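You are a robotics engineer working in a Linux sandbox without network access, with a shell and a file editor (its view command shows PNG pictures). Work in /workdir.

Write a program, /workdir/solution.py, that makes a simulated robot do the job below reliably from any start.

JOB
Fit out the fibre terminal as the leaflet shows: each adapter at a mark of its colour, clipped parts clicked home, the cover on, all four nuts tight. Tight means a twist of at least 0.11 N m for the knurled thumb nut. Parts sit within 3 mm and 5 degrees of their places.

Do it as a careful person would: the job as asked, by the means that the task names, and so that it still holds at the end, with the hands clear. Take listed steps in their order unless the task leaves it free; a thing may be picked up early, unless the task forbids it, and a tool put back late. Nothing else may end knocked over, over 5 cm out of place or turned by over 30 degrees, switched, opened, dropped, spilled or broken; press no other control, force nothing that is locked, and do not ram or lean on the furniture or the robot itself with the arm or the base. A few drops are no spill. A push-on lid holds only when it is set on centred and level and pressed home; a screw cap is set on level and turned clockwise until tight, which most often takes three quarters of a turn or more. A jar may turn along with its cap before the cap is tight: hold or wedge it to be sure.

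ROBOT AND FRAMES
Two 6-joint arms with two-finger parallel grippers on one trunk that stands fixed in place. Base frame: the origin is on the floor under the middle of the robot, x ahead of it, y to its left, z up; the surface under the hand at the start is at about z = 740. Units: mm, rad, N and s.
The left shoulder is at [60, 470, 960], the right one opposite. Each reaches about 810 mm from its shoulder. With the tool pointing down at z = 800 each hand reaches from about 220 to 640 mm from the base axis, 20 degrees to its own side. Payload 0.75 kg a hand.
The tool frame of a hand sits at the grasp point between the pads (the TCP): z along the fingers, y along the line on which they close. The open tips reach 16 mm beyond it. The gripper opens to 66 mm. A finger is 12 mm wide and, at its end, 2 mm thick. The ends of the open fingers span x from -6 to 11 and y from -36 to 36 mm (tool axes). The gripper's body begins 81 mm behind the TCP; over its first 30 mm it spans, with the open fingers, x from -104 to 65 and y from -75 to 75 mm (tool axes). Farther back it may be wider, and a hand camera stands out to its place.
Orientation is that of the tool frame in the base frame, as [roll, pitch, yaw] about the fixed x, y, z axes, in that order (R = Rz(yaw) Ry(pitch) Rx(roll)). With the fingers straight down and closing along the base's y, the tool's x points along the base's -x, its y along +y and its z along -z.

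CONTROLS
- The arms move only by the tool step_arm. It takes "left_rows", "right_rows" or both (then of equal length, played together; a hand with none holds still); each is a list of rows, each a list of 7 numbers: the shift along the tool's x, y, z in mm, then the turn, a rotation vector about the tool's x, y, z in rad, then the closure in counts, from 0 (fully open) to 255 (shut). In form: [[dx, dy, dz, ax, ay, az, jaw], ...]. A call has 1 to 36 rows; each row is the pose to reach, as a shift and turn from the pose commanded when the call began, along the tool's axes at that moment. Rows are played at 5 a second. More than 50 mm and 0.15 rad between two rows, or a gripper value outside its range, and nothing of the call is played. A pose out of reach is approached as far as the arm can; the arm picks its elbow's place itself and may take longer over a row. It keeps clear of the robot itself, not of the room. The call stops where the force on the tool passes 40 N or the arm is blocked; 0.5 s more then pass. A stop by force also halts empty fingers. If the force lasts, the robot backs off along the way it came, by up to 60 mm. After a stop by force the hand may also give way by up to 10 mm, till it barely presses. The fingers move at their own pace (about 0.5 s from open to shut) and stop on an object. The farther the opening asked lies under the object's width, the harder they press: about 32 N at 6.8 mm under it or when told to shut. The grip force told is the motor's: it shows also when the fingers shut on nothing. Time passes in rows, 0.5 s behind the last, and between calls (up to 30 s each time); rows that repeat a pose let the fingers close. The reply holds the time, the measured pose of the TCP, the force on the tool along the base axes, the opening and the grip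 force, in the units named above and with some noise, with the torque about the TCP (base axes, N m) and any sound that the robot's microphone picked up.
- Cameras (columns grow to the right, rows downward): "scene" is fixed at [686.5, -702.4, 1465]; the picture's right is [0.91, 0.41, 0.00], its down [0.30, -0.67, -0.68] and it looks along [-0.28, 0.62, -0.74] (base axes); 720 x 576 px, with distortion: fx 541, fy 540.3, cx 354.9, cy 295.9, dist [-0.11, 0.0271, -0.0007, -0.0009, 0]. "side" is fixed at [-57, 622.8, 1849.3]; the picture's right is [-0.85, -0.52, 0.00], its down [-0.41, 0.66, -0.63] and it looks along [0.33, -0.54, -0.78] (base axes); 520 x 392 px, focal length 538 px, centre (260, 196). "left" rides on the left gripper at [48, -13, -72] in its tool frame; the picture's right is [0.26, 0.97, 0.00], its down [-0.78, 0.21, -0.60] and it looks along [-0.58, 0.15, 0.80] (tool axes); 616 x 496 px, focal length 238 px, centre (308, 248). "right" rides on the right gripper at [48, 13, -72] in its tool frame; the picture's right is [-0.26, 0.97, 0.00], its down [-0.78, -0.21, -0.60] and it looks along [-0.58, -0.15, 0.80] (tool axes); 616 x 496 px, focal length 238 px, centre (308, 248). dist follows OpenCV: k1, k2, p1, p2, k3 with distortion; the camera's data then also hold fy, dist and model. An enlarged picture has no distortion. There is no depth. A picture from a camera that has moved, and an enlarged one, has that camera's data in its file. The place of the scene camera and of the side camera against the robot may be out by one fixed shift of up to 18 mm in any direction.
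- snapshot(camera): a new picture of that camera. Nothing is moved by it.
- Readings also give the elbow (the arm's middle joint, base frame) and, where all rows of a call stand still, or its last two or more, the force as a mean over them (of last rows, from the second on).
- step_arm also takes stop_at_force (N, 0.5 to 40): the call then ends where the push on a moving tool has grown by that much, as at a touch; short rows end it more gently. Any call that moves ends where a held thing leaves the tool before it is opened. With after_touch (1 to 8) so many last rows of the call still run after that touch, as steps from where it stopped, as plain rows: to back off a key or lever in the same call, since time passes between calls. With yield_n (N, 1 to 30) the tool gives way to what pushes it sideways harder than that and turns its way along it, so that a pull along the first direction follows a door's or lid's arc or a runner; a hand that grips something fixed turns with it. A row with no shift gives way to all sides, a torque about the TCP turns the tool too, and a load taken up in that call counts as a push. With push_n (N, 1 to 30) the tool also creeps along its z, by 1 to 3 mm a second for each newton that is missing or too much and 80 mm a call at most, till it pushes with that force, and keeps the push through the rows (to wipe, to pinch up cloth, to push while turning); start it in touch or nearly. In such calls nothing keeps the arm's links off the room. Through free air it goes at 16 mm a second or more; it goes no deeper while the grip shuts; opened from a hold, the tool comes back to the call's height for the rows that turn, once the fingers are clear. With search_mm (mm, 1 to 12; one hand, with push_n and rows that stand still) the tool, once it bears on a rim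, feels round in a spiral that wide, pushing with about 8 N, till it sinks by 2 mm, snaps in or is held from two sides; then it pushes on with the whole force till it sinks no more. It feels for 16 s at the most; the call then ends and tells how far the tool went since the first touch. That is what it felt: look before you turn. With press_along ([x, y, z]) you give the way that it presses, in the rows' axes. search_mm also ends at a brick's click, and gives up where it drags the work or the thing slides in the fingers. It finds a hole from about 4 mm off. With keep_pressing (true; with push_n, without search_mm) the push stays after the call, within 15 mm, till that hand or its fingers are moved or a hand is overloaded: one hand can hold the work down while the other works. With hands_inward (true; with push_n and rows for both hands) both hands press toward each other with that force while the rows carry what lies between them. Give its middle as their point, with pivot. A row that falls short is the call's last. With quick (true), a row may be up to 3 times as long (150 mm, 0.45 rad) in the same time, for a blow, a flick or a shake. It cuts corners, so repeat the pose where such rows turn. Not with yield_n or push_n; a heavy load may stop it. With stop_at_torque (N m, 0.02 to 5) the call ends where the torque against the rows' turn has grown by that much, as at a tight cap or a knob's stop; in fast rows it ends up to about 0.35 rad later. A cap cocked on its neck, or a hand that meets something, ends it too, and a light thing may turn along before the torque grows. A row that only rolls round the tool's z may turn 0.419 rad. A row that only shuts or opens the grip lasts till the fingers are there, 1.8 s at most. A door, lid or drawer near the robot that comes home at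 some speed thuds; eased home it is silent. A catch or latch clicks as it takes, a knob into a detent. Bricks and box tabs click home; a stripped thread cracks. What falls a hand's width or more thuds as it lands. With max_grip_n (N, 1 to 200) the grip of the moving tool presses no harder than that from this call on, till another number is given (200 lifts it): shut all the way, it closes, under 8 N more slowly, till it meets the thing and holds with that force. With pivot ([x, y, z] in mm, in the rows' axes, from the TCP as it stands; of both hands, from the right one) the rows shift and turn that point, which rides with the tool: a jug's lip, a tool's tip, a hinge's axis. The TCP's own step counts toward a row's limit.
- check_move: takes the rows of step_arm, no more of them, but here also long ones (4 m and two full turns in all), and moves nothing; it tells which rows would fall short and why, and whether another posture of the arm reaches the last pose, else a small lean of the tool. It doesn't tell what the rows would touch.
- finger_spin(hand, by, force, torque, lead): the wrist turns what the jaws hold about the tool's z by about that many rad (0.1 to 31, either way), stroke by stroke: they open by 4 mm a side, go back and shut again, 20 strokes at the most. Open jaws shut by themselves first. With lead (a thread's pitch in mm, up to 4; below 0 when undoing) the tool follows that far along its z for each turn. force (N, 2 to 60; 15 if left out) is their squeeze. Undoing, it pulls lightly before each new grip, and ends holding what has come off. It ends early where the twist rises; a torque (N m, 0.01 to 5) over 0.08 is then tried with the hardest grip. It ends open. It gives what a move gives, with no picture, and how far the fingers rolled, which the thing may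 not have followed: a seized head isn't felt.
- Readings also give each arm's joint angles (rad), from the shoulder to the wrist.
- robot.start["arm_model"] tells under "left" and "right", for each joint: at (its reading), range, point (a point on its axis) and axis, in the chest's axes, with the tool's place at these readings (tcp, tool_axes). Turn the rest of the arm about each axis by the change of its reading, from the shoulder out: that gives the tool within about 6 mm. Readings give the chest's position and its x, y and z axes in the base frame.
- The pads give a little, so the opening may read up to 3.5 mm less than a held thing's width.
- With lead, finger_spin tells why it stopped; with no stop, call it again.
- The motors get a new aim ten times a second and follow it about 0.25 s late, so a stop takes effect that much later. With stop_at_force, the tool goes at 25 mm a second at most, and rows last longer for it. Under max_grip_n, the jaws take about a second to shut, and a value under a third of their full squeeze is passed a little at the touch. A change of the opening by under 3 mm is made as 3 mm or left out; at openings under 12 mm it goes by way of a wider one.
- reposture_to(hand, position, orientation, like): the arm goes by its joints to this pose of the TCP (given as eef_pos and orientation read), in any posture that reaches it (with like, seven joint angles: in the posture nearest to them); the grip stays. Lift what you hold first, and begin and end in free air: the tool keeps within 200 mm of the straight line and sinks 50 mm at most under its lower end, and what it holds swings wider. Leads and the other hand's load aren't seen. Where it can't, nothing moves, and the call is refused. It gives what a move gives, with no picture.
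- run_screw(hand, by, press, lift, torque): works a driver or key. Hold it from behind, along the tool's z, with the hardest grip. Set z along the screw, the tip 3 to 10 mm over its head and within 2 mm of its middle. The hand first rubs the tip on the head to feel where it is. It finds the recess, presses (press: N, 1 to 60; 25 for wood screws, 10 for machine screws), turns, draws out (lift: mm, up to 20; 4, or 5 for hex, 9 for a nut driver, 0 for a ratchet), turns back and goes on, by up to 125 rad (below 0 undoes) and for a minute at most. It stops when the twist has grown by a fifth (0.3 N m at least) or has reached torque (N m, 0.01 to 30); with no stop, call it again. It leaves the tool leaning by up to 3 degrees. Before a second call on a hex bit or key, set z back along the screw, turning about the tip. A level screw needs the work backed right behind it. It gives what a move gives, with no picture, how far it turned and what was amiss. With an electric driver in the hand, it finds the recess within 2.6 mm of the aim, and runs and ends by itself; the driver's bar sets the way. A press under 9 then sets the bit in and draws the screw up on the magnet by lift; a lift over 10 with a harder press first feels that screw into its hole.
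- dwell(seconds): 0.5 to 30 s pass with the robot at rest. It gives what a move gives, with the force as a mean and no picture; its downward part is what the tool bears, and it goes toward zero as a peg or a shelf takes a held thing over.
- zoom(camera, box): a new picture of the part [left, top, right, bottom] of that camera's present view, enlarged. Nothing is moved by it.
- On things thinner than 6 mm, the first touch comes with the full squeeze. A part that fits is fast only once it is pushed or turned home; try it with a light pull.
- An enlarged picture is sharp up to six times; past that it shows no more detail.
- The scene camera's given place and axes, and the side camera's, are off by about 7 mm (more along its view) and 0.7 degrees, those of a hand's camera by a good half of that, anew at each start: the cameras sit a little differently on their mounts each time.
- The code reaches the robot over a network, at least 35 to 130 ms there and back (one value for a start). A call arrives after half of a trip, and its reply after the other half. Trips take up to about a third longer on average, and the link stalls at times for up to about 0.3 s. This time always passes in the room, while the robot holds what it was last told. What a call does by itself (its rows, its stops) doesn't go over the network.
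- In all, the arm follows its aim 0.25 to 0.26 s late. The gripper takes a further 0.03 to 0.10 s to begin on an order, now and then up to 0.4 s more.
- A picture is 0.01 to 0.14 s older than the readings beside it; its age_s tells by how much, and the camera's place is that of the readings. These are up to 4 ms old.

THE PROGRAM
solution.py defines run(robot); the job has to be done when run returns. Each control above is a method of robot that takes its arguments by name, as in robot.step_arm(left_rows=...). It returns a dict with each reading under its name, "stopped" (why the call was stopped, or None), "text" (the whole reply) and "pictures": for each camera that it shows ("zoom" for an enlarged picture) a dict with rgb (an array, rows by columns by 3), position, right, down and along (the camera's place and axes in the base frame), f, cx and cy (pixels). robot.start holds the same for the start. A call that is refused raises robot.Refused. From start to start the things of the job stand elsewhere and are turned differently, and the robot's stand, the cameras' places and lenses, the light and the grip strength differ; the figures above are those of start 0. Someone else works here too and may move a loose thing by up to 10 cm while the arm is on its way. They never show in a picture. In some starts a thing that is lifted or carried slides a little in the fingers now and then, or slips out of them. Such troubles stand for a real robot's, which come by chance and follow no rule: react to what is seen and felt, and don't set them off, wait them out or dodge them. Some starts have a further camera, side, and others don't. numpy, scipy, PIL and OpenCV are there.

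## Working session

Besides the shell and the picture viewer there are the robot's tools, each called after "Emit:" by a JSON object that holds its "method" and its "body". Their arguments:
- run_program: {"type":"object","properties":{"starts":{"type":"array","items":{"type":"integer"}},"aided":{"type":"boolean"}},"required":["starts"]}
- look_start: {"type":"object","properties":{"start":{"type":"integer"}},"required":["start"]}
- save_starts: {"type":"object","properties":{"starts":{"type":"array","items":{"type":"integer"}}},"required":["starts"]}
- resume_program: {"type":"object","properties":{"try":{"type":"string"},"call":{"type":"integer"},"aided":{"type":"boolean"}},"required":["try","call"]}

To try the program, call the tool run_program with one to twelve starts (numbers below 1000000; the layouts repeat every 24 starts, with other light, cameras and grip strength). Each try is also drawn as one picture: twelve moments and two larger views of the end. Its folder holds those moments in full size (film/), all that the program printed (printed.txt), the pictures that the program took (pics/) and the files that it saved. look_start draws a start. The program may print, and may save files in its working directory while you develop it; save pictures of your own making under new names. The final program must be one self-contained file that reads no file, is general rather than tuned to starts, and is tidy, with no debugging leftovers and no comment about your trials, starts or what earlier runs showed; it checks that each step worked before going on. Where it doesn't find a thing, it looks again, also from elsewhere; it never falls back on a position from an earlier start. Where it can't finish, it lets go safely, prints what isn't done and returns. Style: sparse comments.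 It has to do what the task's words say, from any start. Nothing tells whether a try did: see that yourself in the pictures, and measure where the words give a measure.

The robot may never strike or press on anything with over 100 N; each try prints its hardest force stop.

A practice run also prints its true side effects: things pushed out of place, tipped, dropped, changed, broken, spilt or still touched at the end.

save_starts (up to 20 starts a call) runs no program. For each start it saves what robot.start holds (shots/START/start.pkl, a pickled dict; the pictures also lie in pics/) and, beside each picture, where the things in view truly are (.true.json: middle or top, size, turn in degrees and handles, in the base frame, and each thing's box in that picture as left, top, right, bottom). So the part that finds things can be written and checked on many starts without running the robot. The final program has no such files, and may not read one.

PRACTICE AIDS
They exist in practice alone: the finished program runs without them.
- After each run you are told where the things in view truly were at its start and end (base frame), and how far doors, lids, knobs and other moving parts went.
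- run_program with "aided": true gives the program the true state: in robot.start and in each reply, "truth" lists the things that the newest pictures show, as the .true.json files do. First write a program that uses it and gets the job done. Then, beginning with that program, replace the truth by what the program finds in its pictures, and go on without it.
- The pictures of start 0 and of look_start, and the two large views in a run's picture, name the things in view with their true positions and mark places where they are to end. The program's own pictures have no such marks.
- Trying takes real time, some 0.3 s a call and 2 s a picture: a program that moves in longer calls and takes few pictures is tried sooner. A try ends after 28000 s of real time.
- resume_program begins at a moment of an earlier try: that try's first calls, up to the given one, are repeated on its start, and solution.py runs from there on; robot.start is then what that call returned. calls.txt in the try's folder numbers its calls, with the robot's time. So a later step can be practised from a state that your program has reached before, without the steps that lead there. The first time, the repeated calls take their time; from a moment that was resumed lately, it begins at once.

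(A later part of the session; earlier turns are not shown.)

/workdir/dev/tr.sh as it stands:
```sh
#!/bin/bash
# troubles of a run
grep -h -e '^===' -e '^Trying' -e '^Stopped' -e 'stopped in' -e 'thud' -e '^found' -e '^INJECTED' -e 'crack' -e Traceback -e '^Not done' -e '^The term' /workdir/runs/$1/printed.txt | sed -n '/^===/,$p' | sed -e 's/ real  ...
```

Emit:
{"method": "run_program", "body": {"starts": [72,74,75,76,77,78,79,80,81,82]}}

```text
start 72: the program ran to its end; ended at 2393 s after 1275 calls; force stops 0; side effects: none; picture: runs/046_start72/film.png
truly, at the start (base frame, mm): terminal shell middle [413.0, -148.0, 764.0], turned 92.0 degrees; cable clamp middle [357.0, 32.0, 744.0], turned -169.0 degrees; splice deck middle [433.0, 234.0, 745.0], turned 56.0 degrees; clear terminal cover middle [435.0, -397.0, 757.0], turned 4.0 degrees; blue adapter middle [275.0, 25.0, 745.0], turned -67.0 degrees; blue adapter middle [223.0, -159.0, 745.0], turned -90.0 degrees; green adapter middle [267.0, -47.0, 745.0], turned 66.0 degrees; green adapter middle [285.0, -247.0, 745.0], turned -165.0 degrees; blue adapter middle [226.0, -246.0, 745.0], turned 3.0 degrees; green adapter middle [227.0, -101.0, 745.0], turned 157.0 degrees; cable grommet middle [232.0, -333.0, 746.0], turned 157.0 degrees; cable grommet middle [271.0, -169.0, 746.0], turned -168.0 degrees; fibre spool middle [388.0, 103.0, 748.0], turned 22.0 degrees; fibre spool middle [342.0, 238.0, 748.0], turned 108.0 degrees; splitter module middle [551.0, 204.0, 746.0], turned -90.0 degrees; knurled thumb nut middle [530.0, 38.0, 747.0], turned 30.0 degrees
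truly, at the end (base frame, mm): terminal shell middle [377.0, -171.0, 764.0], turned 91.0 degrees; cable clamp middle [340.0, -228.0, 756.0], turned -89.0 degrees; splice deck middle [356.0, -127.0, 761.0], turned 91.0 degrees; clear terminal cover middle [377.0, -171.0, 779.0], turned 91.0 degrees; blue adapter middle [442.0, -242.0, 757.0], turned 91.0 degrees; blue adapter middle [442.0, -213.0, 757.0], turned 91.0 degrees; green adapter middle [440.0, -155.0, 757.0], turned 91.0 degrees; green adapter middle [441.0, -184.0, 757.0], turned 91.0 degrees; blue adapter middle [439.0, -126.0, 757.0], turned 91.0 degrees; green adapter middle [439.0, -97.0, 757.0], turned -89.0 degrees; cable grommet middle [311.0, -214.0, 754.0], turned -89.0 degrees; cable grommet middle [312.0, -244.0, 754.0], turned 91.0 degrees; fibre spool middle [388.0, -240.0, 753.0], turned -166.0 degrees; fibre spool middle [387.0, -196.0, 753.0], turned -57.0 degrees; splitter module middle [405.0, -124.0, 752.0], turned -89.0 degrees; knurled thumb nut middle [379.0, -282.0, 788.0], turned -155.0 degrees
98 -0.45 -0.09  0.16]
   wind 37.22 -0.06 17.10 [-0.41  0.37 -0.55] [-1.3 -3.8 14.9]
   wind 37.41 0.06 16.80 [-0.37  0.48 -1.1 ] [-2.6 -3.6 14. ]
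   wind 37.62 0.05 16.80 [-0.4   0.7  -1.34] [-3.2 -4.7 13.4]
   wind 37.81 0.05 16.80 [-0.34  0.71 -1.17] [ 0.  -0.5 13.9]
   wind 38.01 0.06 16.80 [-0.36  0.58 -1.37] [-0.7 -2.1 14.9]
   wind 38.21 0.08 16.80 [-0.26  0.69 -1.44] [-5.  -8.5 14. ]
   wind 38.41 0.05 16.80 [-0.25  0.67 -1.45] [-2.5 -6.1 14.7]
   wind 38.61 0.04 16.80 [-0.1   0.83 -1.64] [ 2.1  1.2 15.5]
   wind 38.81 0.07 16.80 [-0.02  0.9  -1.71] [ 2.6  1.6 13.8]
   wind 39.01 0.17 16.80 [ 0.23  0.72 -1.92] [ 3.3  2.6 15.7]
   wind 39.20 0.26 16.80 [ 0.39  0.73 -1.89] [ 0.  -1.1 13.6]
   wind 39.39 0.29 17.10 [ 0.42  0.84 -2.16] [-1.6 -3.9 12.3]
   wind 39.61 0.22 17.70 [ 0.59  0.48 -3.44] [ 3.8  3.  13.6]
  shell 0.61 1168 [ 0.04 -0.68  0.4  -0.3   0.22  0.42]
  seat 0.95 [ 0.66  0.31  2.68  0.07 -0.42 -0.02]
The terminal is fitted out.
END real 2843.61 cpu 172.17 rss 289

start 74: the program ran to its end; ended at 2182 s after 1190 calls; force stops 0; side effects: none; picture: runs/046_start74/film.png
truly, at the start (base frame, mm): terminal shell middle [460.0, -70.0, 764.0], turned -90.0 degrees; cable clamp middle [459.0, 246.0, 744.0], turned -6.0 degrees; splice deck middle [480.0, 153.0, 745.0], turned -93.0 degrees; clear terminal cover middle [510.0, -325.0, 757.0], turned 10.0 degrees; blue adapter middle [271.0, 131.0, 745.0], turned -174.0 degrees; blue adapter middle [357.0, -194.0, 745.0], turned 82.0 degrees; green adapter middle [320.0, -97.0, 745.0], turned 107.0 degrees; green adapter middle [324.0, -255.0, 745.0], turned -94.0 degrees; blue adapter middle [305.0, -163.0, 745.0], turned -90.0 degrees; green adapter middle [324.0, 33.0, 745.0], turned -50.0 degrees; cable grommet middle [575.0, -191.0, 746.0], turned 5.0 degrees; cable grommet middle [280.0, -212.0, 746.0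], turned -136.0 degrees; fibre spool middle [329.0, 193.0, 748.0], turned 163.0 degrees; fibre spool middle [400.0, 120.0, 748.0], turned 104.0 degrees; splitter module middle [627.0, 169.0, 746.0], turned 73.0 degrees; knurled thumb nut middle [631.0, 44.0, 747.0], turned -54.0 degrees
truly, at the end (base frame, mm): terminal shell middle [391.0, -107.0, 764.0], turned -20.0 degrees; cable clamp middle [351.0, -53.0, 756.0], turned 160.0 degrees; splice deck middle [439.0, -104.0, 761.0], turned -20.0 degrees; clear terminal cover middle [391.0, -107.0, 779.0], turned -20.0 degrees; blue adapter middle [410.0, -182.0, 757.0], turned 160.0 degrees; blue adapter middle [301.0, -142.0, 757.0], turned 160.0 degrees; green adapter middle [356.0, -162.0, 757.0], turned 160.0 degrees; green adapter middle [437.0, -192.0, 757.0], turned 160.0 degrees; blue adapter middle [328.0, -152.0, 757.0], turned -19.0 degrees; green adapter middle [383.0, -172.0, 757.0], turned -20.0 degrees; cable grommet middle [346.0, -21.0, 754.0], turned 159.0 degrees; cable grommet middle [374.0, -31.0, 754.0], turned -21.0 degrees; fibre spool middle [363.0, -108.0, 753.0], turned -112.0 degrees; fibre spool middle [322.0, -93.0, 753.0], turned 173.0 degrees; splitter module middle [424.0, -150.0, 752.0], turned -20.0 degrees; knurled thumb nut middle [495.0, -145.0, 788.0], turned -122.0 degrees
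0.04 1.56] in tool [-0.86  1.05 23.61]
   dry [ 0.29  0.98  1.49 -0.18  0.05  0.16]
   wind 37.47 0.03 17.60 [-0.26 -0.19 -0.19] [-6.6 -6.3 12.4]
   wind 37.67 0.02 17.60 [-0.42 -0.22 -0.23] [-7.9 -6.2 13.3]
   wind 37.87 -0.00 17.60 [-0.55 -0.33  0.08] [-7.9 -5.8 13.5]
   wind 38.07 0.03 17.60 [-0.63 -0.27  0.04] [-8.3 -7.6 14.7]
   wind 38.27 0.05 17.60 [-0.83 -0.25 -0.29] [-7.7 -5.  14. ]
   wind 38.46 0.17 17.60 [-1.02 -0.17 -0.28] [-5.2 -4.9 14.2]
   wind 38.66 0.08 17.80 [-0.94 -0.11 -1.34] [ 5.5  2.3 14.2]
   wind 38.86 0.03 17.60 [-1.    0.04 -2.51] [-0.3 -0.1 10.6]
   wind 39.06 0.17 16.70 [-1.19  0.1  -3.39] [ 0.7  0.5 10.8]
   wind 39.25 0.24 16.70 [-1.26  0.21 -3.6 ] [ 4.6  1.7 12.4]
   wind 39.45 0.32 16.90 [-1.04  0.44 -3.79] [-0.9 -1.4 10. ]
   wind 39.65 0.27 17.80 [-1.24  0.48 -4.9 ] [-2.2 -0.8  9. ]
  shell 0.57 1121 [-0.98  4.11 -0.01 -0.51  0.25 -1.75]
  seat 0.94 [-0.32 -0.42  1.93  1.22  0.24 -0.12]
The terminal is fitted out.
END real 2686.60 cpu 169.82 rss 304

start 75: the program ran to its end; ended at 1975 s after 1108 calls; force stops 0; side effects: none; picture: runs/046_start75/film.png
truly, at the start (base frame, mm): terminal shell middle [461.0, -176.0, 764.0], turned -91.0 degrees; cable clamp middle [581.0, 45.0, 744.0], turned 78.0 degrees; splice deck middle [483.0, 61.0, 745.0], turned 96.0 degrees; clear terminal cover middle [486.0, -431.0, 757.0], turned 173.0 degrees; blue adapter middle [410.0, -3.0, 745.0], turned -74.0 degrees; blue adapter middle [294.0, -266.0, 745.0], turned 46.0 degrees; green adapter middle [295.0, -133.0, 745.0], turned -126.0 degrees; green adapter middle [313.0, -457.0, 745.0], turned -3.0 degrees; blue adapter middle [278.0, -199.0, 745.0], turned -1.0 degrees; green adapter middle [344.0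, -241.0, 745.0], turned 29.0 degrees; cable grommet middle [591.0, -125.0, 746.0], turned 147.0 degrees; cable grommet middle [324.0, -354.0, 746.0], turned 104.0 degrees; fibre spool middle [305.0, 98.0, 748.0], turned 164.0 degrees; fibre spool middle [385.0, 131.0, 748.0], turned 42.0 degrees; splitter module middle [326.0, -12.0, 746.0], turned -2.0 degrees; knurled thumb nut middle [620.0, -187.0, 747.0], turned 167.0 degrees
truly, at the end (base frame, mm): terminal shell middle [431.0, -231.0, 764.0], turned -90.0 degrees; cable clamp middle [469.0, -174.0, 756.0], turned 89.0 degrees; splice deck middle [451.0, -275.0, 761.0], turned 90.0 degrees; clear terminal cover middle [431.0, -230.0, 779.0], turned -91.0 degrees; blue adapter middle [367.0, -274.0, 757.0], turned -91.0 degrees; blue adapter middle [368.0, -158.0, 757.0], turned 90.0 degrees; green adapter middle [367.0, -245.0, 757.0], turned 90.0 degrees; green adapter middle [366.0, -303.0, 757.0], turned -91.0 degrees; blue adapter middle [368.0, -187.0, 757.0], turned 90.0 degrees; green adapter middle [367.0, -216.0, 757.0], turned 90.0 degrees; cable grommet middle [497.0, -189.0, 754.0], turned -91.0 degrees; cable grommet middle [497.0, -159.0, 754.0], turned 88.0 degrees; fibre spool middle [421.0, -161.0, 753.0], turned 165.0 degrees; fibre spool middle [421.0, -205.0, 753.0], turned 166.0 degrees; splitter module middle [401.0, -276.0, 752.0], turned -91.0 degrees; knurled thumb nut middle [469.0, -200.0, 767.0], turned -70.0 degrees
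t 0.90 [ 0.08 -0.15  1.56] in tool [ 0.67  0.18 22.34]
spin 34.41 [-0.11 -0.25 -0.96] F [-1.5 -1.7  7.3] twist 0.16 17.90
  nut 0.88 [-0.44  0.17  1.52] in tool [ 0.06  0.84 23.07]
spin 37.28 [-0.02  0.07 -0.32] F [ 1.7  0.2 10.8] twist 0.19 17.90
  nut 0.91 [0.51 0.13 2.05] in tool [ 0.37 -1.17 22.81]
   dry [ 1.92 -0.18  2.01  0.   -0.03  0.21]
   dry [ 0.17  0.4   0.18 -0.03 -0.02 -0.02]
   wind 37.47 -0.00 17.70 [ 0.09 -0.18 -0.16] [-0.4 -1.8 15.7]
   wind 37.68 0.03 17.70 [ 0.22 -0.09 -0.25] [-2.2 -1.2 14.4]
   wind 37.87 0.04 17.70 [ 0.32 -0.23 -0.33] [-3.1 -1.  16.5]
   wind 38.07 0.10 17.70 [ 0.34 -0.29 -0.47] [-3.7 -2.5 15.7]
   wind 38.26 0.13 17.00 [ 0.54 -0.33 -1.19] [-2.  -2.2 12.8]
   wind 38.46 0.28 16.70 [ 0.52 -0.22 -1.56] [-0.6 -2.  14.2]
   wind 38.65 0.33 16.70 [ 0.6  -0.29 -1.7 ] [-1.8 -1.8 13.9]
  shell 0.55 1330 [ 0.05  0.81  0.38 -0.35 -0.07 -0.68]
  seat 0.93 [ 0.13 -0.58  1.62  0.2  -0.3  -0.  ]
The terminal is fitted out.
END real 2531.02 cpu 140.64 rss 289

start 76: the program ran to its end; ended at 2300 s after 1204 calls; force stops 0; side effects: none; picture: runs/046_start76/film.png
truly, at the start (base frame, mm): terminal shell middle [460.0, -70.0, 764.0], turned -90.0 degrees; cable clamp middle [259.0, 94.0, 744.0], turned 86.0 degrees; splice deck middle [428.0, 172.0, 745.0], turned 83.0 degrees; clear terminal cover middle [485.0, -301.0, 757.0], turned -1.0 degrees; blue adapter middle [344.0, 32.0, 745.0], turned 163.0 degrees; blue adapter middle [313.0, -90.0, 745.0], turned 169.0 degrees; green adapter middle [369.0, 89.0, 745.0], turned 91.0 degrees; green adapter middle [275.0, -252.0, 745.0], turned 1.0 degrees; blue adapter middle [320.0, -146.0, 745.0], turned -167.0 degrees; green adapter middle [353.0, -23.0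, 745.0], turned 152.0 degrees; cable grommet middle [296.0, -302.0, 746.0], turned 121.0 degrees; cable grommet middle [558.0, -400.0, 746.0], turned 8.0 degrees; fibre spool middle [583.0, 87.0, 748.0], turned -169.0 degrees; fibre spool middle [297.0, 256.0, 748.0], turned -32.0 degrees; splitter module middle [483.0, 284.0, 746.0], turned 136.0 degrees; knurled thumb nut middle [569.0, -19.0, 747.0], turned 58.0 degrees
truly, at the end (base frame, mm): terminal shell middle [402.0, -114.0, 764.0], turned -33.0 degrees; cable clamp middle [375.0, -51.0, 756.0], turned 147.0 degrees; splice deck middle [450.0, -121.0, 761.0], turned -33.0 degrees; clear terminal cover middle [402.0, -114.0, 779.0], turned 147.0 degrees; blue adapter middle [404.0, -191.0, 757.0], turned -33.0 degrees; blue adapter middle [331.0, -144.0, 757.0], turned -33.0 degrees; green adapter middle [429.0, -207.0, 757.0], turned -33.0 degrees; green adapter middle [380.0, -175.0, 757.0], turned -33.0 degrees; blue adapter middle [307.0, -128.0, 757.0], turned -33.0 degrees; green adapter middle [356.0, -159.0, 757.0], turned 147.0 degrees; cable grommet middle [378.0, -19.0, 754.0], turned 146.0 degrees; cable grommet middle [403.0, -36.0, 754.0], turned 146.0 degrees; fibre spool middle [338.0, -84.0, 753.0], turned -145.0 degrees; fibre spool middle [375.0, -108.0, 753.0], turned 21.0 degrees; splitter module middle [425.0, -163.0, 752.0], turned -33.0 degrees; knurled thumb nut middle [397.0, -65.0, 767.0], turned -4.0 degrees
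  nut 0.95 [0.1  0.03 1.96] in tool [-0.27  0.03 22.25]
spin 35.14 [-0.18  0.32 -0.94] F [5.8 4.1 9.8] twist 0.09 17.60
  nut 0.95 [-0.62 -0.95  1.97] in tool [ 0.09  0.21 23.03]
spin 37.29 [-0.28 -0.85 -0.35] F [-4.  -3.1 11.6] twist 0.16 17.80
  nut 0.95 [-0.23 -0.47  2.06] in tool [ 0.29  1.57 23.49]
   dry [ 0.22  2.17  0.85 -0.37 -0.05  0.19]
   dry [-0.43 -0.4  -0.61 -0.23 -0.09  0.06]
   wind 37.48 0.05 17.40 [ 0.14 -0.1  -0.19] [-3.7 -3.6 14. ]
   wind 37.68 0.03 17.40 [ 0.05  0.11 -0.29] [-2.9 -3.4 13.9]
   wind 37.87 0.11 17.40 [-0.34 -0.04 -0.23] [-3.  -1.8 13.5]
   wind 38.07 0.01 16.80 [-0.03  0.64 -0.81] [ 3.1  1.  14. ]
   wind 38.27 0.12 16.60 [-0.16  0.8  -0.83] [-7.9 -6.3 13.7]
   wind 38.45 0.27 16.60 [-0.    0.65 -1.21] [ 3.3  2.2 14.8]
   wind 38.65 0.38 16.60 [ 0.08  0.76 -1.1 ] [ 5.5  3.  12.8]
  shell 0.47 1023 [-1.29  0.98 -0.35  0.19 -0.2  -0.86]
  seat 0.95 [ 0.53 -0.25  2.68  0.41  0.75 -0.15]
The terminal is fitted out.
END real 2773.08 cpu 175.47 rss 289

start 77: the program ran to its end; ended at 2218 s after 1190 calls; force stops 0; side effects: none; picture: runs/046_start77/film.png
truly, at the start (base frame, mm): terminal shell middle [410.0, -120.0, 764.0], turned -90.0 degrees; cable clamp middle [582.0, 135.0, 744.0], turned -89.0 degrees; splice deck middle [371.0, 122.0, 745.0], turned -154.0 degrees; clear terminal cover middle [400.0, -346.0, 757.0], turned -1.0 degrees; blue adapter middle [253.0, 67.0, 745.0], turned 2.0 degrees; blue adapter middle [231.0, -161.0, 745.0], turned -107.0 degrees; green adapter middle [266.0, -29.0, 745.0], turned -130.0 degrees; green adapter middle [239.0, -264.0, 745.0], turned 94.0 degrees; blue adapter middle [254.0, -213.0, 745.0], turned -84.0 degrees; green adapter middle [303.0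, -151.0, 745.0], turned 123.0 degrees; cable grommet middle [270.0, -100.0, 746.0], turned 37.0 degrees; cable grommet middle [313.0, -206.0, 746.0], turned -105.0 degrees; fibre spool middle [279.0, 243.0, 748.0], turned -73.0 degrees; fibre spool middle [480.0, 210.0, 748.0], turned 53.0 degrees; splitter module middle [364.0, 41.0, 746.0], turned 177.0 degrees; knurled thumb nut middle [528.0, 42.0, 747.0], turned -124.0 degrees
truly, at the end (base frame, mm): terminal shell middle [391.0, -167.0, 764.0], turned -81.0 degrees; cable clamp middle [420.0, -106.0, 756.0], turned -81.0 degrees; splice deck middle [418.0, -208.0, 761.0], turned 99.0 degrees; clear terminal cover middle [392.0, -168.0, 779.0], turned 99.0 degrees; blue adapter middle [317.0, -106.0, 757.0], turned 99.0 degrees; blue adapter middle [335.0, -220.0, 757.0], turned 99.0 degrees; green adapter middle [331.0, -191.0, 757.0], turned 99.0 degrees; green adapter middle [340.0, -249.0, 757.0], turned -81.0 degrees; blue adapter middle [322.0, -134.0, 757.0], turned -81.0 degrees; green adapter middle [326.0, -163.0, 757.0], turned -81.0 degrees; cable grommet middle [445.0, -86.0, 754.0], turned 98.0 degrees; cable grommet middle [450.0, -116.0, 754.0], turned 99.0 degrees; fibre spool middle [377.0, -143.0, 753.0], turned -57.0 degrees; fibre spool middle [370.0, -100.0, 753.0], turned 64.0 degrees; splitter module middle [370.0, -217.0, 752.0], turned 99.0 degrees; knurled thumb nut middle [408.0, -277.0, 788.0], turned 38.0 degrees
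1.98] in tool [ 0.47 -1.33 19.63]
spin 34.31 [ 0.64 -0.26 -0.89] F [-1.5 -1.2  5.4] twist 0.11 17.70
  nut 0.93 [-0.01 -0.59  2.01] in tool [-0.01 -0.75 20.53]
spin 37.29 [-0.99 -0.35 -0.93] F [-1.4 -1.5 10. ] twist 0.16 17.90
  nut 0.94 [-0.62 -0.83  2.33] in tool [-0.75 -1.6  20.64]
   dry [-0.33  0.87  1.16 -0.31 -0.03  0.09]
   wind 37.48 -0.01 17.70 [ 0.21 -0.12 -0.23] [-3.1 -1.2 16.1]
   wind 37.68 -0.00 17.70 [-0.04 -0.29 -0.14] [-1.6 -2.5 17.8]
   wind 37.87 0.12 17.70 [-0.06 -0.54 -0.42] [-4.9 -3.1 16.4]
   wind 38.07 0.03 17.30 [-0.05 -0.4  -0.68] [-0.7 -1.3 16.1]
   wind 38.26 0.14 16.80 [-0.09 -0.01 -1.36] [-1.4 -2.5 17.5]
   wind 38.46 0.20 16.70 [-0.12 -0.05 -1.46] [-0.9 -1.2 14.3]
   wind 38.66 0.28 16.70 [-0.27 -0.   -1.62] [ 4.5  0.2 15.1]
   wind 38.85 0.47 16.80 [-0.32 -0.1  -1.85] [-1.4 -2.  15.3]
  shell 0.57 1413 [-0.67 -1.42  0.59 -0.24 -0.06  0.42]
  seat 0.97 [-0.37 -1.05  2.06  0.24  0.05 -0.08]
The terminal is fitted out.
END real 2711.85 cpu 158.24 rss 303

start 78: the program ran to its end; ended at 2470 s after 1318 calls; force stops 0; side effects: none; picture: runs/046_start78/film.png
truly, at the start (base frame, mm): terminal shell middle [437.0, -79.0, 764.0], turned -92.0 degrees; cable clamp middle [576.0, 167.0, 744.0], turned -110.0 degrees; splice deck middle [338.0, 246.0, 745.0], turned -58.0 degrees; clear terminal cover middle [464.0, -336.0, 757.0], turned 179.0 degrees; blue adapter middle [367.0, 95.0, 745.0], turned -155.0 degrees; blue adapter middle [297.0, -86.0, 745.0], turned -116.0 degrees; green adapter middle [330.0, 152.0, 745.0], turned 109.0 degrees; green adapter middle [308.0, -201.0, 745.0], turned -66.0 degrees; blue adapter middle [379.0, -231.0, 745.0], turned 158.0 degrees; green adapter middle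 [316.0, 51.0, 745.0], turned 157.0 degrees; cable grommet middle [330.0, -22.0, 746.0], turned -138.0 degrees; cable grommet middle [282.0, -263.0, 746.0], turned 42.0 degrees; fibre spool middle [592.0, 290.0, 748.0], turned -56.0 degrees; fibre spool middle [430.0, 110.0, 748.0], turned 51.0 degrees; splitter module middle [432.0, 241.0, 746.0], turned 44.0 degrees; knurled thumb nut middle [561.0, 3.0, 747.0], turned 4.0 degrees
truly, at the end (base frame, mm): terminal shell middle [438.0, -164.0, 764.0], turned -28.0 degrees; cable clamp middle [405.0, -103.0, 756.0], turned -25.0 degrees; splice deck middle [486.0, -166.0, 761.0], turned 152.0 degrees; clear terminal cover middle [439.0, -163.0, 779.0], turned 152.0 degrees; blue adapter middle [447.0, -240.0, 757.0], turned 153.0 degrees; blue adapter middle [370.0, -199.0, 757.0], turned -28.0 degrees; green adapter middle [473.0, -253.0, 757.0], turned -27.0 degrees; green adapter middle [396.0, -213.0, 757.0], turned -27.0 degrees; blue adapter middle [344.0, -186.0, 757.0], turned -28.0 degrees; green adapter middle [422.0, -226.0, 757.0], turned -28.0 degrees; cable grommet middle [432.0, -85.0, 754.0], turned -29.0 degrees; cable grommet middle [405.0, -71.0, 754.0], turned 151.0 degrees; fibre spool middle [410.0, -160.0, 753.0], turned 144.0 degrees; fibre spool middle [371.0, -140.0, 753.0], turned -45.0 degrees; splitter module middle [466.0, -211.0, 752.0], turned -28.0 degrees; knurled thumb nut middle [340.0, -112.0, 788.0], turned 38.0 degrees
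6  3.5] twist 0.10 16.90
  nut 0.90 [-1.88 -2.17  2.06] in tool [ 2.75 -0.41 20.52]
   wind 37.47 0.03 17.90 [ 0.24 -0.29  0.1 ] [-3.9 -3.  12.4]
   wind 37.67 0.02 17.90 [ 0.56 -0.51  0.04] [-5.5 -3.9 13.1]
   wind 37.87 0.04 17.90 [ 0.71 -0.62  0.04] [-5.2 -3.6 11.9]
   wind 38.07 0.01 17.90 [ 0.89 -0.76 -0.13] [-6.7 -4.6 11.8]
   wind 38.27 0.06 17.90 [ 0.94 -0.93 -0.1 ] [-1.4 -1.7 12. ]
   wind 38.46 0.10 17.90 [ 0.92 -0.97 -0.19] [-1.7 -2.3 10.6]
   wind 38.66 0.13 17.90 [ 0.86 -1.11 -0.27] [-1.1 -0.9 12.1]
   wind 38.86 0.09 17.90 [ 1.15 -1.29 -0.61] [-0.1 -1.1 11.4]
   wind 39.07 -0.01 17.40 [ 1.42 -1.55 -1.62] [ 6.   2.9 11.3]
   wind 39.25 0.16 16.90 [ 1.48 -1.76 -2.08] [ 4.3  0.4 10.3]
   wind 39.45 0.30 16.90 [ 1.34 -2.22 -2.4 ] [ 7.4  2.1 12.5]
   wind 39.65 0.35 16.90 [ 1.13 -2.46 -2.34] [-3.  -4.   9.8]
  shell 0.58 1049 [ 0.07  2.86  0.23 -0.3   0.21 -1.8 ]
  seat 0.95 [-0.37 -0.41  2.45  0.95  0.16 -0.26]
The terminal is fitted out.
END real 2918.83 cpu 158.94 rss 288

start 79: the program ran to its end; ended at 2548 s after 1360 calls; force stops 0; side effects: none; picture: runs/046_start79/film.png
truly, at the start (base frame, mm): terminal shell middle [405.0, -105.0, 764.0], turned -88.0 degrees; cable clamp middle [334.0, 201.0, 744.0], turned -145.0 degrees; splice deck middle [451.0, 100.0, 745.0], turned -116.0 degrees; clear terminal cover middle [434.0, -345.0, 757.0], turned 17.0 degrees; blue adapter middle [292.0, 10.0, 745.0], turned -82.0 degrees; blue adapter middle [231.0, -11.0, 745.0], turned 110.0 degrees; green adapter middle [296.0, -63.0, 745.0], turned 47.0 degrees; green adapter middle [293.0, -216.0, 745.0], turned -84.0 degrees; blue adapter middle [229.0, -287.0, 745.0], turned -16.0 degrees; green adapter middle [247.0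, -123.0, 745.0], turned 108.0 degrees; cable grommet middle [225.0, -185.0, 746.0], turned -110.0 degrees; cable grommet middle [297.0, -157.0, 746.0], turned -6.0 degrees; fibre spool middle [299.0, 98.0, 748.0], turned -38.0 degrees; fibre spool middle [543.0, 238.0, 748.0], turned -124.0 degrees; splitter module middle [637.0, 87.0, 746.0], turned -168.0 degrees; knurled thumb nut middle [550.0, 21.0, 747.0], turned 95.0 degrees
truly, at the end (base frame, mm): terminal shell middle [387.0, -148.0, 764.0], turned -87.0 degrees; cable clamp middle [420.0, -89.0, 756.0], turned -87.0 degrees; splice deck middle [409.0, -191.0, 761.0], turned 94.0 degrees; clear terminal cover middle [387.0, -148.0, 779.0], turned 93.0 degrees; blue adapter middle [319.0, -79.0, 757.0], turned -86.0 degrees; blue adapter middle [321.0, -108.0, 757.0], turned 94.0 degrees; green adapter middle [324.0, -166.0, 757.0], turned 93.0 degrees; green adapter middle [323.0, -137.0, 757.0], turned -86.0 degrees; blue adapter middle [326.0, -195.0, 757.0], turned -87.0 degrees; green adapter middle [328.0, -224.0, 757.0], turned 93.0 degrees; cable grommet middle [450.0, -102.0, 754.0], turned 93.0 degrees; cable grommet middle [448.0, -72.0, 754.0], turned 92.0 degrees; fibre spool middle [372.0, -79.0, 753.0], turned -102.0 degrees; fibre spool middle [375.0, -122.0, 753.0], turned 156.0 degrees; splitter module middle [360.0, -195.0, 752.0], turned -86.0 degrees; knurled thumb nut middle [393.0, -259.0, 788.0], turned 124.0 degrees
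 21.99]
spin 37.27 [ 0.4   0.21 -0.77] F [-5.6 -4.   7.8] twist 0.22 16.80
  nut 0.95 [-0.92 -1.03  2.12] in tool [ 0.62  0.14 22.08]
   dry [ 0.08  1.53 -0.9   0.01  0.11  0.07]
   dry [-0.11  1.78  1.29 -0.26  0.05  0.01]
   dry [ 0.58 -0.59 -1.09 -0.14  0.02 -0.11]
   wind 37.46 0.05 16.80 [ 0.04 -0.09 -0.38] [-5.4 -4.7 18.2]
   wind 37.66 -0.01 16.80 [-0.07  0.1  -0.46] [-4.3 -3.5 17.2]
   wind 37.87 -0.05 16.80 [-0.11  0.51 -0.67] [-3.9 -2.5 17.2]
   wind 38.06 0.03 16.80 [-0.    0.74 -0.68] [-4.1 -2.2 17.5]
   wind 38.25 0.14 16.80 [ 0.19  0.84 -0.57] [-2.9 -2.1 17.8]
   wind 38.46 0.07 16.80 [ 0.34  1.02 -0.77] [-2.2 -0.9 16.3]
   wind 38.65 0.16 16.80 [ 0.41  1.07 -1.02] [ 1.5 -0.2 17.4]
   wind 38.85 0.31 16.80 [ 0.64  1.09 -1.24] [ 0.1 -0.9 15.3]
   wind 39.04 0.29 17.20 [ 0.9   1.29 -1.57] [ 3.6  1.8 14.8]
  shell 0.68 1441 [-0.07  0.66 -0.01 -0.5  -0.45 -0.61]
  seat 0.95 [-0.37 -0.95  1.22  0.45  0.66 -0.12]
The terminal is fitted out.
END real 2936.12 cpu 167.28 rss 289

start 80: the program ran to its end; ended at 2194 s after 1203 calls; force stops 0; side effects: none; picture: runs/046_start80/film.png
truly, at the start (base frame, mm): terminal shell middle [425.0, -151.0, 764.0], turned -94.0 degrees; cable clamp middle [237.0, 33.0, 744.0], turned -140.0 degrees; splice deck middle [493.0, 213.0, 745.0], turned -78.0 degrees; clear terminal cover middle [428.0, -386.0, 757.0], turned -5.0 degrees; blue adapter middle [352.0, 130.0, 745.0], turned 131.0 degrees; blue adapter middle [267.0, -144.0, 745.0], turned -97.0 degrees; green adapter middle [427.0, 28.0, 745.0], turned 176.0 degrees; green adapter middle [235.0, -276.0, 745.0], turned -99.0 degrees; blue adapter middle [268.0, -223.0, 745.0], turned -97.0 degrees; green adapter middle [313.0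, -97.0, 745.0], turned -77.0 degrees; cable grommet middle [316.0, -259.0, 746.0], turned -157.0 degrees; cable grommet middle [214.0, -155.0, 746.0], turned -102.0 degrees; fibre spool middle [343.0, 188.0, 748.0], turned -66.0 degrees; fibre spool middle [545.0, -3.0, 748.0], turned -61.0 degrees; splitter module middle [310.0, -29.0, 746.0], turned 93.0 degrees; knurled thumb nut middle [552.0, 97.0, 747.0], turned 37.0 degrees
truly, at the end (base frame, mm): terminal shell middle [402.0, -182.0, 764.0], turned -92.0 degrees; cable clamp middle [442.0, -127.0, 756.0], turned -93.0 degrees; splice deck middle [422.0, -226.0, 761.0], turned 88.0 degrees; clear terminal cover middle [402.0, -183.0, 779.0], turned 89.0 degrees; blue adapter middle [338.0, -224.0, 757.0], turned 89.0 degrees; blue adapter middle [341.0, -108.0, 757.0], turned -92.0 degrees; green adapter middle [337.0, -253.0, 757.0], turned 89.0 degrees; green adapter middle [339.0, -195.0, 757.0], turned -92.0 degrees; blue adapter middle [340.0, -137.0, 757.0], turned -92.0 degrees; green adapter middle [340.0, -166.0, 757.0], turned -91.0 degrees; cable grommet middle [471.0, -112.0, 754.0], turned -93.0 degrees; cable grommet middle [470.0, -142.0, 754.0], turned -93.0 degrees; fibre spool middle [393.0, -156.0, 753.0], turned -177.0 degrees; fibre spool middle [394.0, -112.0, 753.0], turned -54.0 degrees; splitter module middle [372.0, -227.0, 752.0], turned 89.0 degrees; knurled thumb nut middle [399.0, -293.0, 788.0], turned 164.0 degrees
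    0.33]
spin 37.29 [ 0.55 -0.24 -0.49] F [ 1.6 -0.6 11.2] twist 0.12 16.60
  nut 0.90 [-1.65 -0.79  1.78] in tool [ 0.22 -0.59 22.06]
   dry [ 0.48  1.16  0.19 -0.17  0.03  0.22]
   dry [ 0.33  1.77 -0.64 -0.43 -0.05  0.3 ]
   dry [-1.    0.34 -0.68 -0.24 -0.1   0.15]
   wind 37.48 0.02 16.60 [ 0.07 -0.07 -0.34] [-3.6 -2.5 17.7]
   wind 37.67 0.12 16.60 [ 0.23 -0.05 -0.36] [-5.2 -3.5 17.9]
   wind 37.87 0.09 16.60 [ 0.05 -0.13 -0.25] [-5.2 -3.4 16.7]
   wind 38.07 0.10 16.60 [ 0.12  0.07 -0.37] [-5.1 -3.9 16.6]
   wind 38.26 0.11 16.60 [ 0.06 -0.01 -0.31] [-2.8 -2.8 16.5]
   wind 38.46 0.12 16.60 [ 0.36 -0.02 -0.53] [-5.5 -3.8 17.7]
   wind 38.66 0.20 16.80 [ 0.27  0.05 -0.86] [-5.6 -4.6 17. ]
   wind 38.85 0.37 16.80 [ 0.34  0.08 -0.96] [-0.4 -0.9 15.1]
   wind 39.05 0.42 17.10 [ 0.47 -0.07 -1.42] [ 3.1 -0.3 15.1]
  shell 0.59 1357 [-0.32  2.05  0.9   0.1  -0.26 -1.49]
  seat 0.97 [-0.38 -0.97  1.59  0.11  0.64 -0.15]
The terminal is fitted out.
END real 2755.65 cpu 155.46 rss 289

start 81: the program ran to its end; ended at 2333 s after 1271 calls; force stops 0; side effects: none; picture: runs/046_start81/film.png
truly, at the start (base frame, mm): terminal shell middle [445.0, -156.0, 764.0], turned -97.0 degrees; cable clamp middle [573.0, 10.0, 744.0], turned -111.0 degrees; splice deck middle [391.0, 125.0, 745.0], turned 60.0 degrees; clear terminal cover middle [502.0, -425.0, 757.0], turned -1.0 degrees; blue adapter middle [288.0, -45.0, 745.0], turned -85.0 degrees; blue adapter middle [314.0, -199.0, 745.0], turned -118.0 degrees; green adapter middle [265.0, -176.0, 745.0], turned 78.0 degrees; green adapter middle [408.0, -318.0, 745.0], turned -154.0 degrees; blue adapter middle [339.0, -322.0, 745.0], turned -16.0 degrees; green adapter middle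 [314.0, -254.0, 745.0], turned -167.0 degrees; cable grommet middle [637.0, -287.0, 746.0], turned -174.0 degrees; cable grommet middle [284.0, -304.0, 746.0], turned 161.0 degrees; fibre spool middle [316.0, 25.0, 748.0], turned 166.0 degrees; fibre spool middle [293.0, 138.0, 748.0], turned 13.0 degrees; splitter module middle [489.0, 37.0, 747.0], turned -125.0 degrees; knurled thumb nut middle [567.0, -168.0, 747.0], turned -112.0 degrees
truly, at the end (base frame, mm): terminal shell middle [399.0, -200.0, 764.0], turned -81.0 degrees; cable clamp middle [428.0, -137.0, 756.0], turned 98.0 degrees; splice deck middle [425.0, -240.0, 761.0], turned -81.0 degrees; clear terminal cover middle [399.0, -200.0, 779.0], turned 99.0 degrees; blue adapter middle [343.0, -252.0, 757.0], turned 99.0 degrees; blue adapter middle [325.0, -137.0, 757.0], turned 100.0 degrees; green adapter middle [347.0, -281.0, 757.0], turned -82.0 degrees; green adapter middle [338.0, -223.0, 757.0], turned 99.0 degrees; blue adapter middle [329.0, -166.0, 757.0], turned -81.0 degrees; green adapter middle [334.0, -195.0, 757.0], turned -82.0 degrees; cable grommet middle [458.0, -148.0, 754.0], turned -82.0 degrees; cable grommet middle [454.0, -118.0, 754.0], turned -83.0 degrees; fibre spool middle [379.0, -132.0, 753.0], turned 143.0 degrees; fibre spool middle [385.0, -175.0, 753.0], turned 9.0 degrees; splitter module middle [377.0, -249.0, 752.0], turned -81.0 degrees; knurled thumb nut middle [424.0, -112.0, 767.0], turned 130.0 degrees
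  0.45]
spin 37.29 [ 2.47  0.64 -0.45] F [-0.2 -0.4  8.4] twist 0.13 16.80
  nut 0.92 [-1.75 -0.12  0.66] in tool [ 0.02  0.92 22.76]
   dry [-1.29  0.4  -0.31  0.08  0.22  0.23]
   dry [-0.57  1.15  0.02 -0.15  0.24 -0.24]
   dry [ 0.01  0.67  0.51 -0.25  0.09  0.04]
   wind 37.47 0.07 17.50 [ 0.12 -0.1  -0.35] [-4.7 -2.2 15.6]
   wind 37.68 -0.04 17.50 [ 0.13 -0.37 -0.57] [-3.2 -0.6 15.7]
   wind 37.87 0.08 17.50 [ 0.4  -0.18 -0.39] [-2.8 -0.3 15.7]
   wind 38.08 -0.01 17.50 [ 0.27 -0.24 -0.44] [-3.4 -1.5 13.8]
   wind 38.27 0.15 17.50 [ 0.22 -0.3  -0.52] [-0.1  0.4 15. ]
   wind 38.46 0.19 17.50 [ 0.21 -0.46 -0.32] [ 0.4 -0.5 15.2]
   wind 38.66 0.27 17.50 [ 0.23 -0.51 -0.4 ] [-3.2 -3.3 15.1]
   wind 38.86 0.24 17.80 [ 0.35 -0.52 -1.05] [ 0.8 -0.8 11.5]
   wind 39.06 0.12 17.50 [ 0.07 -0.59 -1.89] [-1.8 -1.5 10.1]
  shell 0.51 1186 [ 0.33  2.98 -0.19 -0.52  0.07 -1.98]
  seat 0.97 [-0.32 -0.75  1.62  0.43  0.57 -0.09]
The terminal is fitted out.
END real 2910.02 cpu 184.54 rss 296

start 82: the program ran to its end; ended at 2196 s after 1215 calls; force stops 1, the hardest at 40 N; side effects: none; picture: runs/046_start82/film.png
truly, at the start (base frame, mm): terminal shell middle [410.0, -120.0, 764.0], turned -90.0 degrees; cable clamp middle [279.0, 157.0, 744.0], turned 139.0 degrees; splice deck middle [476.0, 242.0, 745.0], turned 144.0 degrees; clear terminal cover middle [375.0, -361.0, 757.0], turned -8.0 degrees; blue adapter middle [282.0, 33.0, 745.0], turned 39.0 degrees; blue adapter middle [235.0, -104.0, 745.0], turned -11.0 degrees; green adapter middle [255.0, 97.0, 745.0], turned 102.0 degrees; green adapter middle [261.0, -218.0, 745.0], turned -171.0 degrees; blue adapter middle [287.0, -153.0, 745.0], turned 63.0 degrees; green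 adapter middle [309.0, -17.0, 745.0], turned 175.0 degrees; cable grommet middle [300.0, -473.0, 746.0], turned 26.0 degrees; cable grommet middle [558.0, -298.0, 746.0], turned -7.0 degrees; fibre spool middle [561.0, 93.0, 748.0], turned -35.0 degrees; fibre spool middle [326.0, 233.0, 748.0], turned 95.0 degrees; splitter module middle [396.0, 137.0, 746.0], turned -3.0 degrees; knurled thumb nut middle [529.0, -26.0, 747.0], turned 49.0 degrees
truly, at the end (base frame, mm): terminal shell middle [383.0, -160.0, 764.0], turned -89.0 degrees; cable clamp middle [420.0, -103.0, 756.0], turned -89.0 degrees; splice deck middle [404.0, -204.0, 761.0], turned 91.0 degrees; clear terminal cover middle [384.0, -160.0, 779.0], turned 91.0 degrees; blue adapter middle [319.0, -118.0, 757.0], turned 91.0 degrees; blue adapter middle [321.0, -205.0, 757.0], turned -89.0 degrees; green adapter middle [321.0, -234.0, 757.0], turned -89.0 degrees; green adapter middle [319.0, -147.0, 757.0], turned -89.0 degrees; blue adapter middle [319.0, -89.0, 757.0], turned 91.0 degrees; green adapter middle [320.0, -176.0, 757.0], turned -89.0 degrees; cable grommet middle [449.0, -117.0, 754.0], turned 91.0 degrees; cable grommet middle [448.0, -87.0, 754.0], turned 90.0 degrees; fibre spool middle [372.0, -90.0, 753.0], turned -136.0 degrees; fibre spool middle [373.0, -134.0, 753.0], turned 83.0 degrees; splitter module middle [355.0, -207.0, 752.0], turned -90.0 degrees; knurled thumb nut middle [381.0, -49.0, 788.0], turned 49.0 degrees
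2  0.15]
spin 37.29 [-2.57 -0.45 -1.05] F [-4.  -3.6 12.4] twist 0.09 16.40
  nut 0.87 [ 0.2  -0.18  2.15] in tool [ 0.47 -0.23 21.78]
   dry [ 0.77  1.34  1.59 -0.09  0.    0.09]
   dry [ 0.34  1.35  2.44 -0.66  0.18 -0.13]
   dry [ 0.26 -0.53 -0.77 -0.4   0.19 -0.27]
   wind 37.49 0.02 16.80 [ 0.21  0.15 -0.15] [-2.4 -2.3 17.8]
   wind 37.67 0.09 16.80 [ 0.25  0.23 -0.15] [-3.4 -1.5 14.4]
   wind 37.88 -0.01 16.80 [ 0.3   0.31 -0.23] [-3.  -2.8 16.2]
   wind 38.07 0.03 16.80 [ 0.21  0.23 -0.3 ] [-2.5 -2.6 15.3]
   wind 38.27 0.07 16.80 [ 0.49  0.44 -0.33] [-5.2 -3.8 16.1]
   wind 38.46 0.18 16.80 [ 0.63  0.57 -0.51] [ 1.1 -0.6 16.5]
   wind 38.65 0.24 16.80 [ 0.71  0.59 -0.87] [-0.8 -1.7 15.9]
   wind 38.85 0.29 16.80 [ 0.97  0.77 -1.1 ] [ 1.  -1.7 17.7]
   wind 39.05 0.32 17.10 [ 1.1   0.6  -1.53] [ 1.9 -1.4 13.8]
  shell 0.51 1312 [-0.23  0.2   1.09 -0.61 -0.25 -1.04]
  seat 0.94 [ 0.04 -0.91  0.78  0.35  0.51 -0.29]
The terminal is fitted out.
END real 2722.33 cpu 192.02 rss 311
```

```bash
cd /workdir; for r in 72 74 75 76 77 78 79 80 81 82; do echo "-- $r"; dev/tr.sh 046_start$r 500 | grep '|'; done
```

```text
-- 72
#2 splitter c213 t502 | ! the splitter does not click, so it is upside down
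#18 nut c1023 t1984 | ! the nut is not where it should be | found nut 0.95 [550.54 -16.62 746.88] [ 0. -0.  1.]
#19 nut c1153 t2200 | The terminal is fitted out.
-- 74
#0 spool c135 t343 | ! the spool is not where it should be | found spool 0.95 [382.87  72.48 748.43] [ 0. -0.  1.]
#19 nut c1069 t1982 | The terminal is fitted out.
-- 75
#3 blue adapter c196 t454 | ! the blue adapter is not where it should be | found blue adapter 0.94 [ 322.25 -184.65  745.  ] [0. 0. 1.]
#19 nut c959 t1741 | The terminal is fitted out.
-- 76
#18 nut c945 t1881 | ! the nut is not where it should be | found nut 0.88 [311.96 -56.22 790.01] [-0.01 -0.01  1.  ]
#19 nut c1089 t2112 | The terminal is fitted out.
-- 77
#2 splitter c176 t418 | ! the splitter does not click, so it is upside down
#19 nut c1056 t1997 | The terminal is fitted out.
-- 78
#2 splitter c164 t416 | 2 ! the splitter does not click, so it is upside down
#19 nut c1188 t2260 | The terminal is fitted out.
-- 79
#2 splitter c162 t409 | 3 ! the splitter does not click, so it is upside down
#19 nut c1219 t2313 | The terminal is fitted out.
-- 80
#1 spool c122 t309 | ! the spool is not where it should be | found spool 0.94 [234.36 -81.48 748.43] [ 0. -0.  1.]
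#19 nut c1075 t1984 | The terminal is fitted out.
-- 81
#2 splitter c148 t356 | 2 ! the splitter does not click, so it is upside down
#17 cover c985 t1867 | ! the cover is not where it should be | found cover 0.89 [ 448.59 -421.21  756.7 ] [ 0. -0.  1.]
#19 nut c1142 t2133 | The terminal is fitted out.
-- 82
#0 spool c145 t377 | [181 step_arm] r the force on the tool passed its limit at 40 N (the readings are from after the stop)
#10 grommet c486 t994 | ! the grommet is not where it should be | found grommet 0.77 [ 557.93 -341.95  747.5 ] [ 0. -0.  1.]
#17 cover c938 t1767 | ! the cover is not where it should be | found cover 0.94 [ 396.32 -377.36  756.7 ] [-0.  0.  1.]
#19 nut c1095 t2010 | The terminal is fitted out.
```

```bash
cd /workdir; sed -n '/=== site 2 /,/=== site 3 /p' runs/046_start81/printed.txt | grep -v dry | cut -c1-170 | head -120
```

```text
=== site 2 splitter call 148 t 356.50 real 496.83 cpu 75.52 rss 296
carry splitter 1 -12.00 [356. -28.]
  down [ 1.17 -1.07  0.02]
  down [ 1.17 -1.07  0.02]
pick splitter left miss [-1.54 -0.2   0.31] z 0.12 change [ 1.34 -1.36 -0.  ]
  opening 54.80 56.00
  let go 66.00 65.80 [6.35 6.35 6.35 6.35 6.35]
  down [-1.01 -1.31 -1.66]
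  down [-1.01 -1.31 -1.66]
pick splitter right miss [ 1.61 -0.4   1.66] z -0.67 change [-1.28  2.08 -0.  ]
  opening 10.80 12.00
  shell 0.92 614 [ 0.69  0.27 -0.03  0.02  0.07 -0.01]
  held 0.75 0.79 [ 1.33  0.17  0.43  0.09 -1.05 -0.19] [ 1.11  0.18  0.91 -0.27 -0.93 -0.07]
  tap [0.13 1.62 5.29] entry 5.80 [-1.8 -1.   8.8] []
  tap2 [ 0.56 -0.01  2.18]
   F 4 [0.68 0.42 1.9 ] [-2.2 -1.1 12.7] []
   F 8 [0.83 0.74 1.76] [-5.7 -2.8 16.5] []
   F 12 [0.7  0.56 1.  ] [-2.2 -1.9 18.9] []
   rock [0.66 0.77 1.04] [-3.9 -2.8 19.4] []
   F 16 [0.62 0.92 0.98] [ 0.8  0.3 26.2] []
   F 20 [0.62 0.88 0.91] [-2.3 -0.6 28.5] []
   F 24 [0.61 0.87 0.83] [-1.8 -0.3 31.6] []
  shell 0.90 618 [ 0.29 -0.85  0.49 -0.13  0.06 -0.08]
  held 0.82 0.85 [ 0.04  0.27  0.1   0.4  -0.54  0.23] [ 0.01  0.36  0.18  0.51 -0.59  0.32]
  tap [0.36 1.34 4.75] entry 5.80 [-5.1 -3.1  8.3] []
  tap2 [0.54 0.78 2.  ]
   F 4 [0.52 0.92 1.33] [-5.5 -4.6 13.1] []
   F 8 [0.61 0.96 0.8 ] [-5.3 -2.5 15.9] []
   F 12 [0.59 1.03 0.73] [-3.5 -3.4 20.2] []
   rock [0.56 1.26 0.53] [-4.3 -3.  22.9] []
   F 16 [0.56 1.26 0.53] [-5.9 -3.2 26. ] []
   F 20 [0.56 1.26 0.53] [-6.1 -3.  28.5] []
   F 24 [0.52 1.35 0.46] [-3.3 -1.7 31.4] []
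Trying again: the splitter does not click, so it is upside down
  at call 204
  let go 36.80 36.80 [6.23 6.23 6.23 6.23 6.23]
carry splitter 2 30.00 [326.24  16.11]
  down [ 0.14  1.79 -0.18]
  down [ 0.14  1.79 -0.18]
pick splitter right miss [-1.23 -1.22 -0.5 ] z -0.16 change [ 2.08 -0.24  0.  ]
  opening 54.80 56.00
  let go 66.00 65.80 [4.81 4.81 4.81 4.81 4.81]
carry splitter 1 -38.00 [380. -40.]
  down [0.51 0.22 2.32]
  down [ 0.86 -0.66 -1.59]
pick splitter right miss [ 0.13 -0.11  1.92] z -0.50 change [0.12 0.   2.78]
  opening 55.00 56.00
  let go 66.00 65.80 [3.85 3.85 3.85 3.85 3.85]
  down [-0.2  -0.67  1.22]
  down [ 0.3  -0.35 -1.67]
pick splitter right miss [ 0.12 -0.44  1.67] z -0.42 change [-0.61  0.15  0.  ]
  opening 10.80 12.00
  shell 0.91 621 [ 0.26 -0.26 -0.36 -0.   -0.02  0.01]
  held 0.87 0.88 [-0.   -0.36  0.14 -0.05 -0.02 -0.67] [ 0.17 -0.39  0.44  0.   -0.31 -0.71]
  tap [0.78 0.58 3.78] entry 5.80 [ 0.3 -0.4  3.5] []
   F 4 [0.49 0.24 0.67] [1.8 0.5 7.4] []
   F 4 [0.48 0.34 0.47] [-0.4 -0.8 11.5] []
   F 8 [0.47 0.45 0.38] [-1.  -0.4 17.4] []
   F 12 [0.48 0.46 0.41] [-4.  -3.4 17.6] []
   F 16 [0.47 0.55 0.31] [-5.  -4.  22.1] []
   F 20 [0.45 0.62 0.24] [ 1.7  0.3 28.8] []
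   F 24 [0.45 0.62 0.24] [-0.1 -1.5 31.2] []
Trying again: the splitter does not click, so it is upside down
  at call 259
  let go 36.80 36.80 [5.38 5.39 5.4  5.41 5.41]
carry splitter 2 30.00 [327.18  50.45]
  down [ 0.95 -0.18  1.71]
  down [-0.2   1.53 -0.8 ]
pick splitter left miss [-1.28 -1.16  0.18] z -0.45 change [1.5  0.23 0.  ]
  opening 54.80 56.00
  let go 66.00 65.80 [4.14 4.14 4.14 4.14 4.15]
carry splitter 1 30.00 [332.  -4.]
  down [-1.12  0.51 -0.11]
  down [-1.12  0.51 -0.11]
pick splitter left miss [0.25 1.18 0.27] z -0.45 change [-0.95  0.   -1.08]
  opening 54.80 56.00
  let go 66.00 65.80 [3.8  3.8  3.8  3.8  3.81]
  down [ 0.27 -0.1  -0.51]
  down [ 0.27 -0.1  -0.51]
pick splitter right miss [-0.16  0.24  0.51] z -0.24 change [-1.74 -0.58 -0.  ]
  opening 10.80 12.00
  shell 0.90 631 [ 0.37 -0.43  0.28  0.09 -0.04  0.01]
  held 0.81 0.80 [ 0.92 -0.3   0.22 -0.27  0.65 -0.06] [ 0.91 -0.37  0.27 -0.68  0.73 -0.18]
  tap [-0.22  2.05  5.75] entry 5.80 [-1.9 -1.2 10.2] []
  tap2 [0.77 0.29 2.09]
   F 4 [0.97 1.01 1.68] [-2.1  0.  12.2] []
  [312 step_arm] ['heard: snap']
   F 8 [0.9  0.58 0.56] [-6.  -2.8 14.8] ['heard: snap']
  let go 36.80 36.80 [6.71 6.74 6.77 6.79 6.81]
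  shell 0.86 931 [-0.   -0.18 -0.09 -0.1   0.05 -0.  ]
=== site 3 blue adapter call 315 t 705.30 real 841.51 cpu 88.74 rss 296
```

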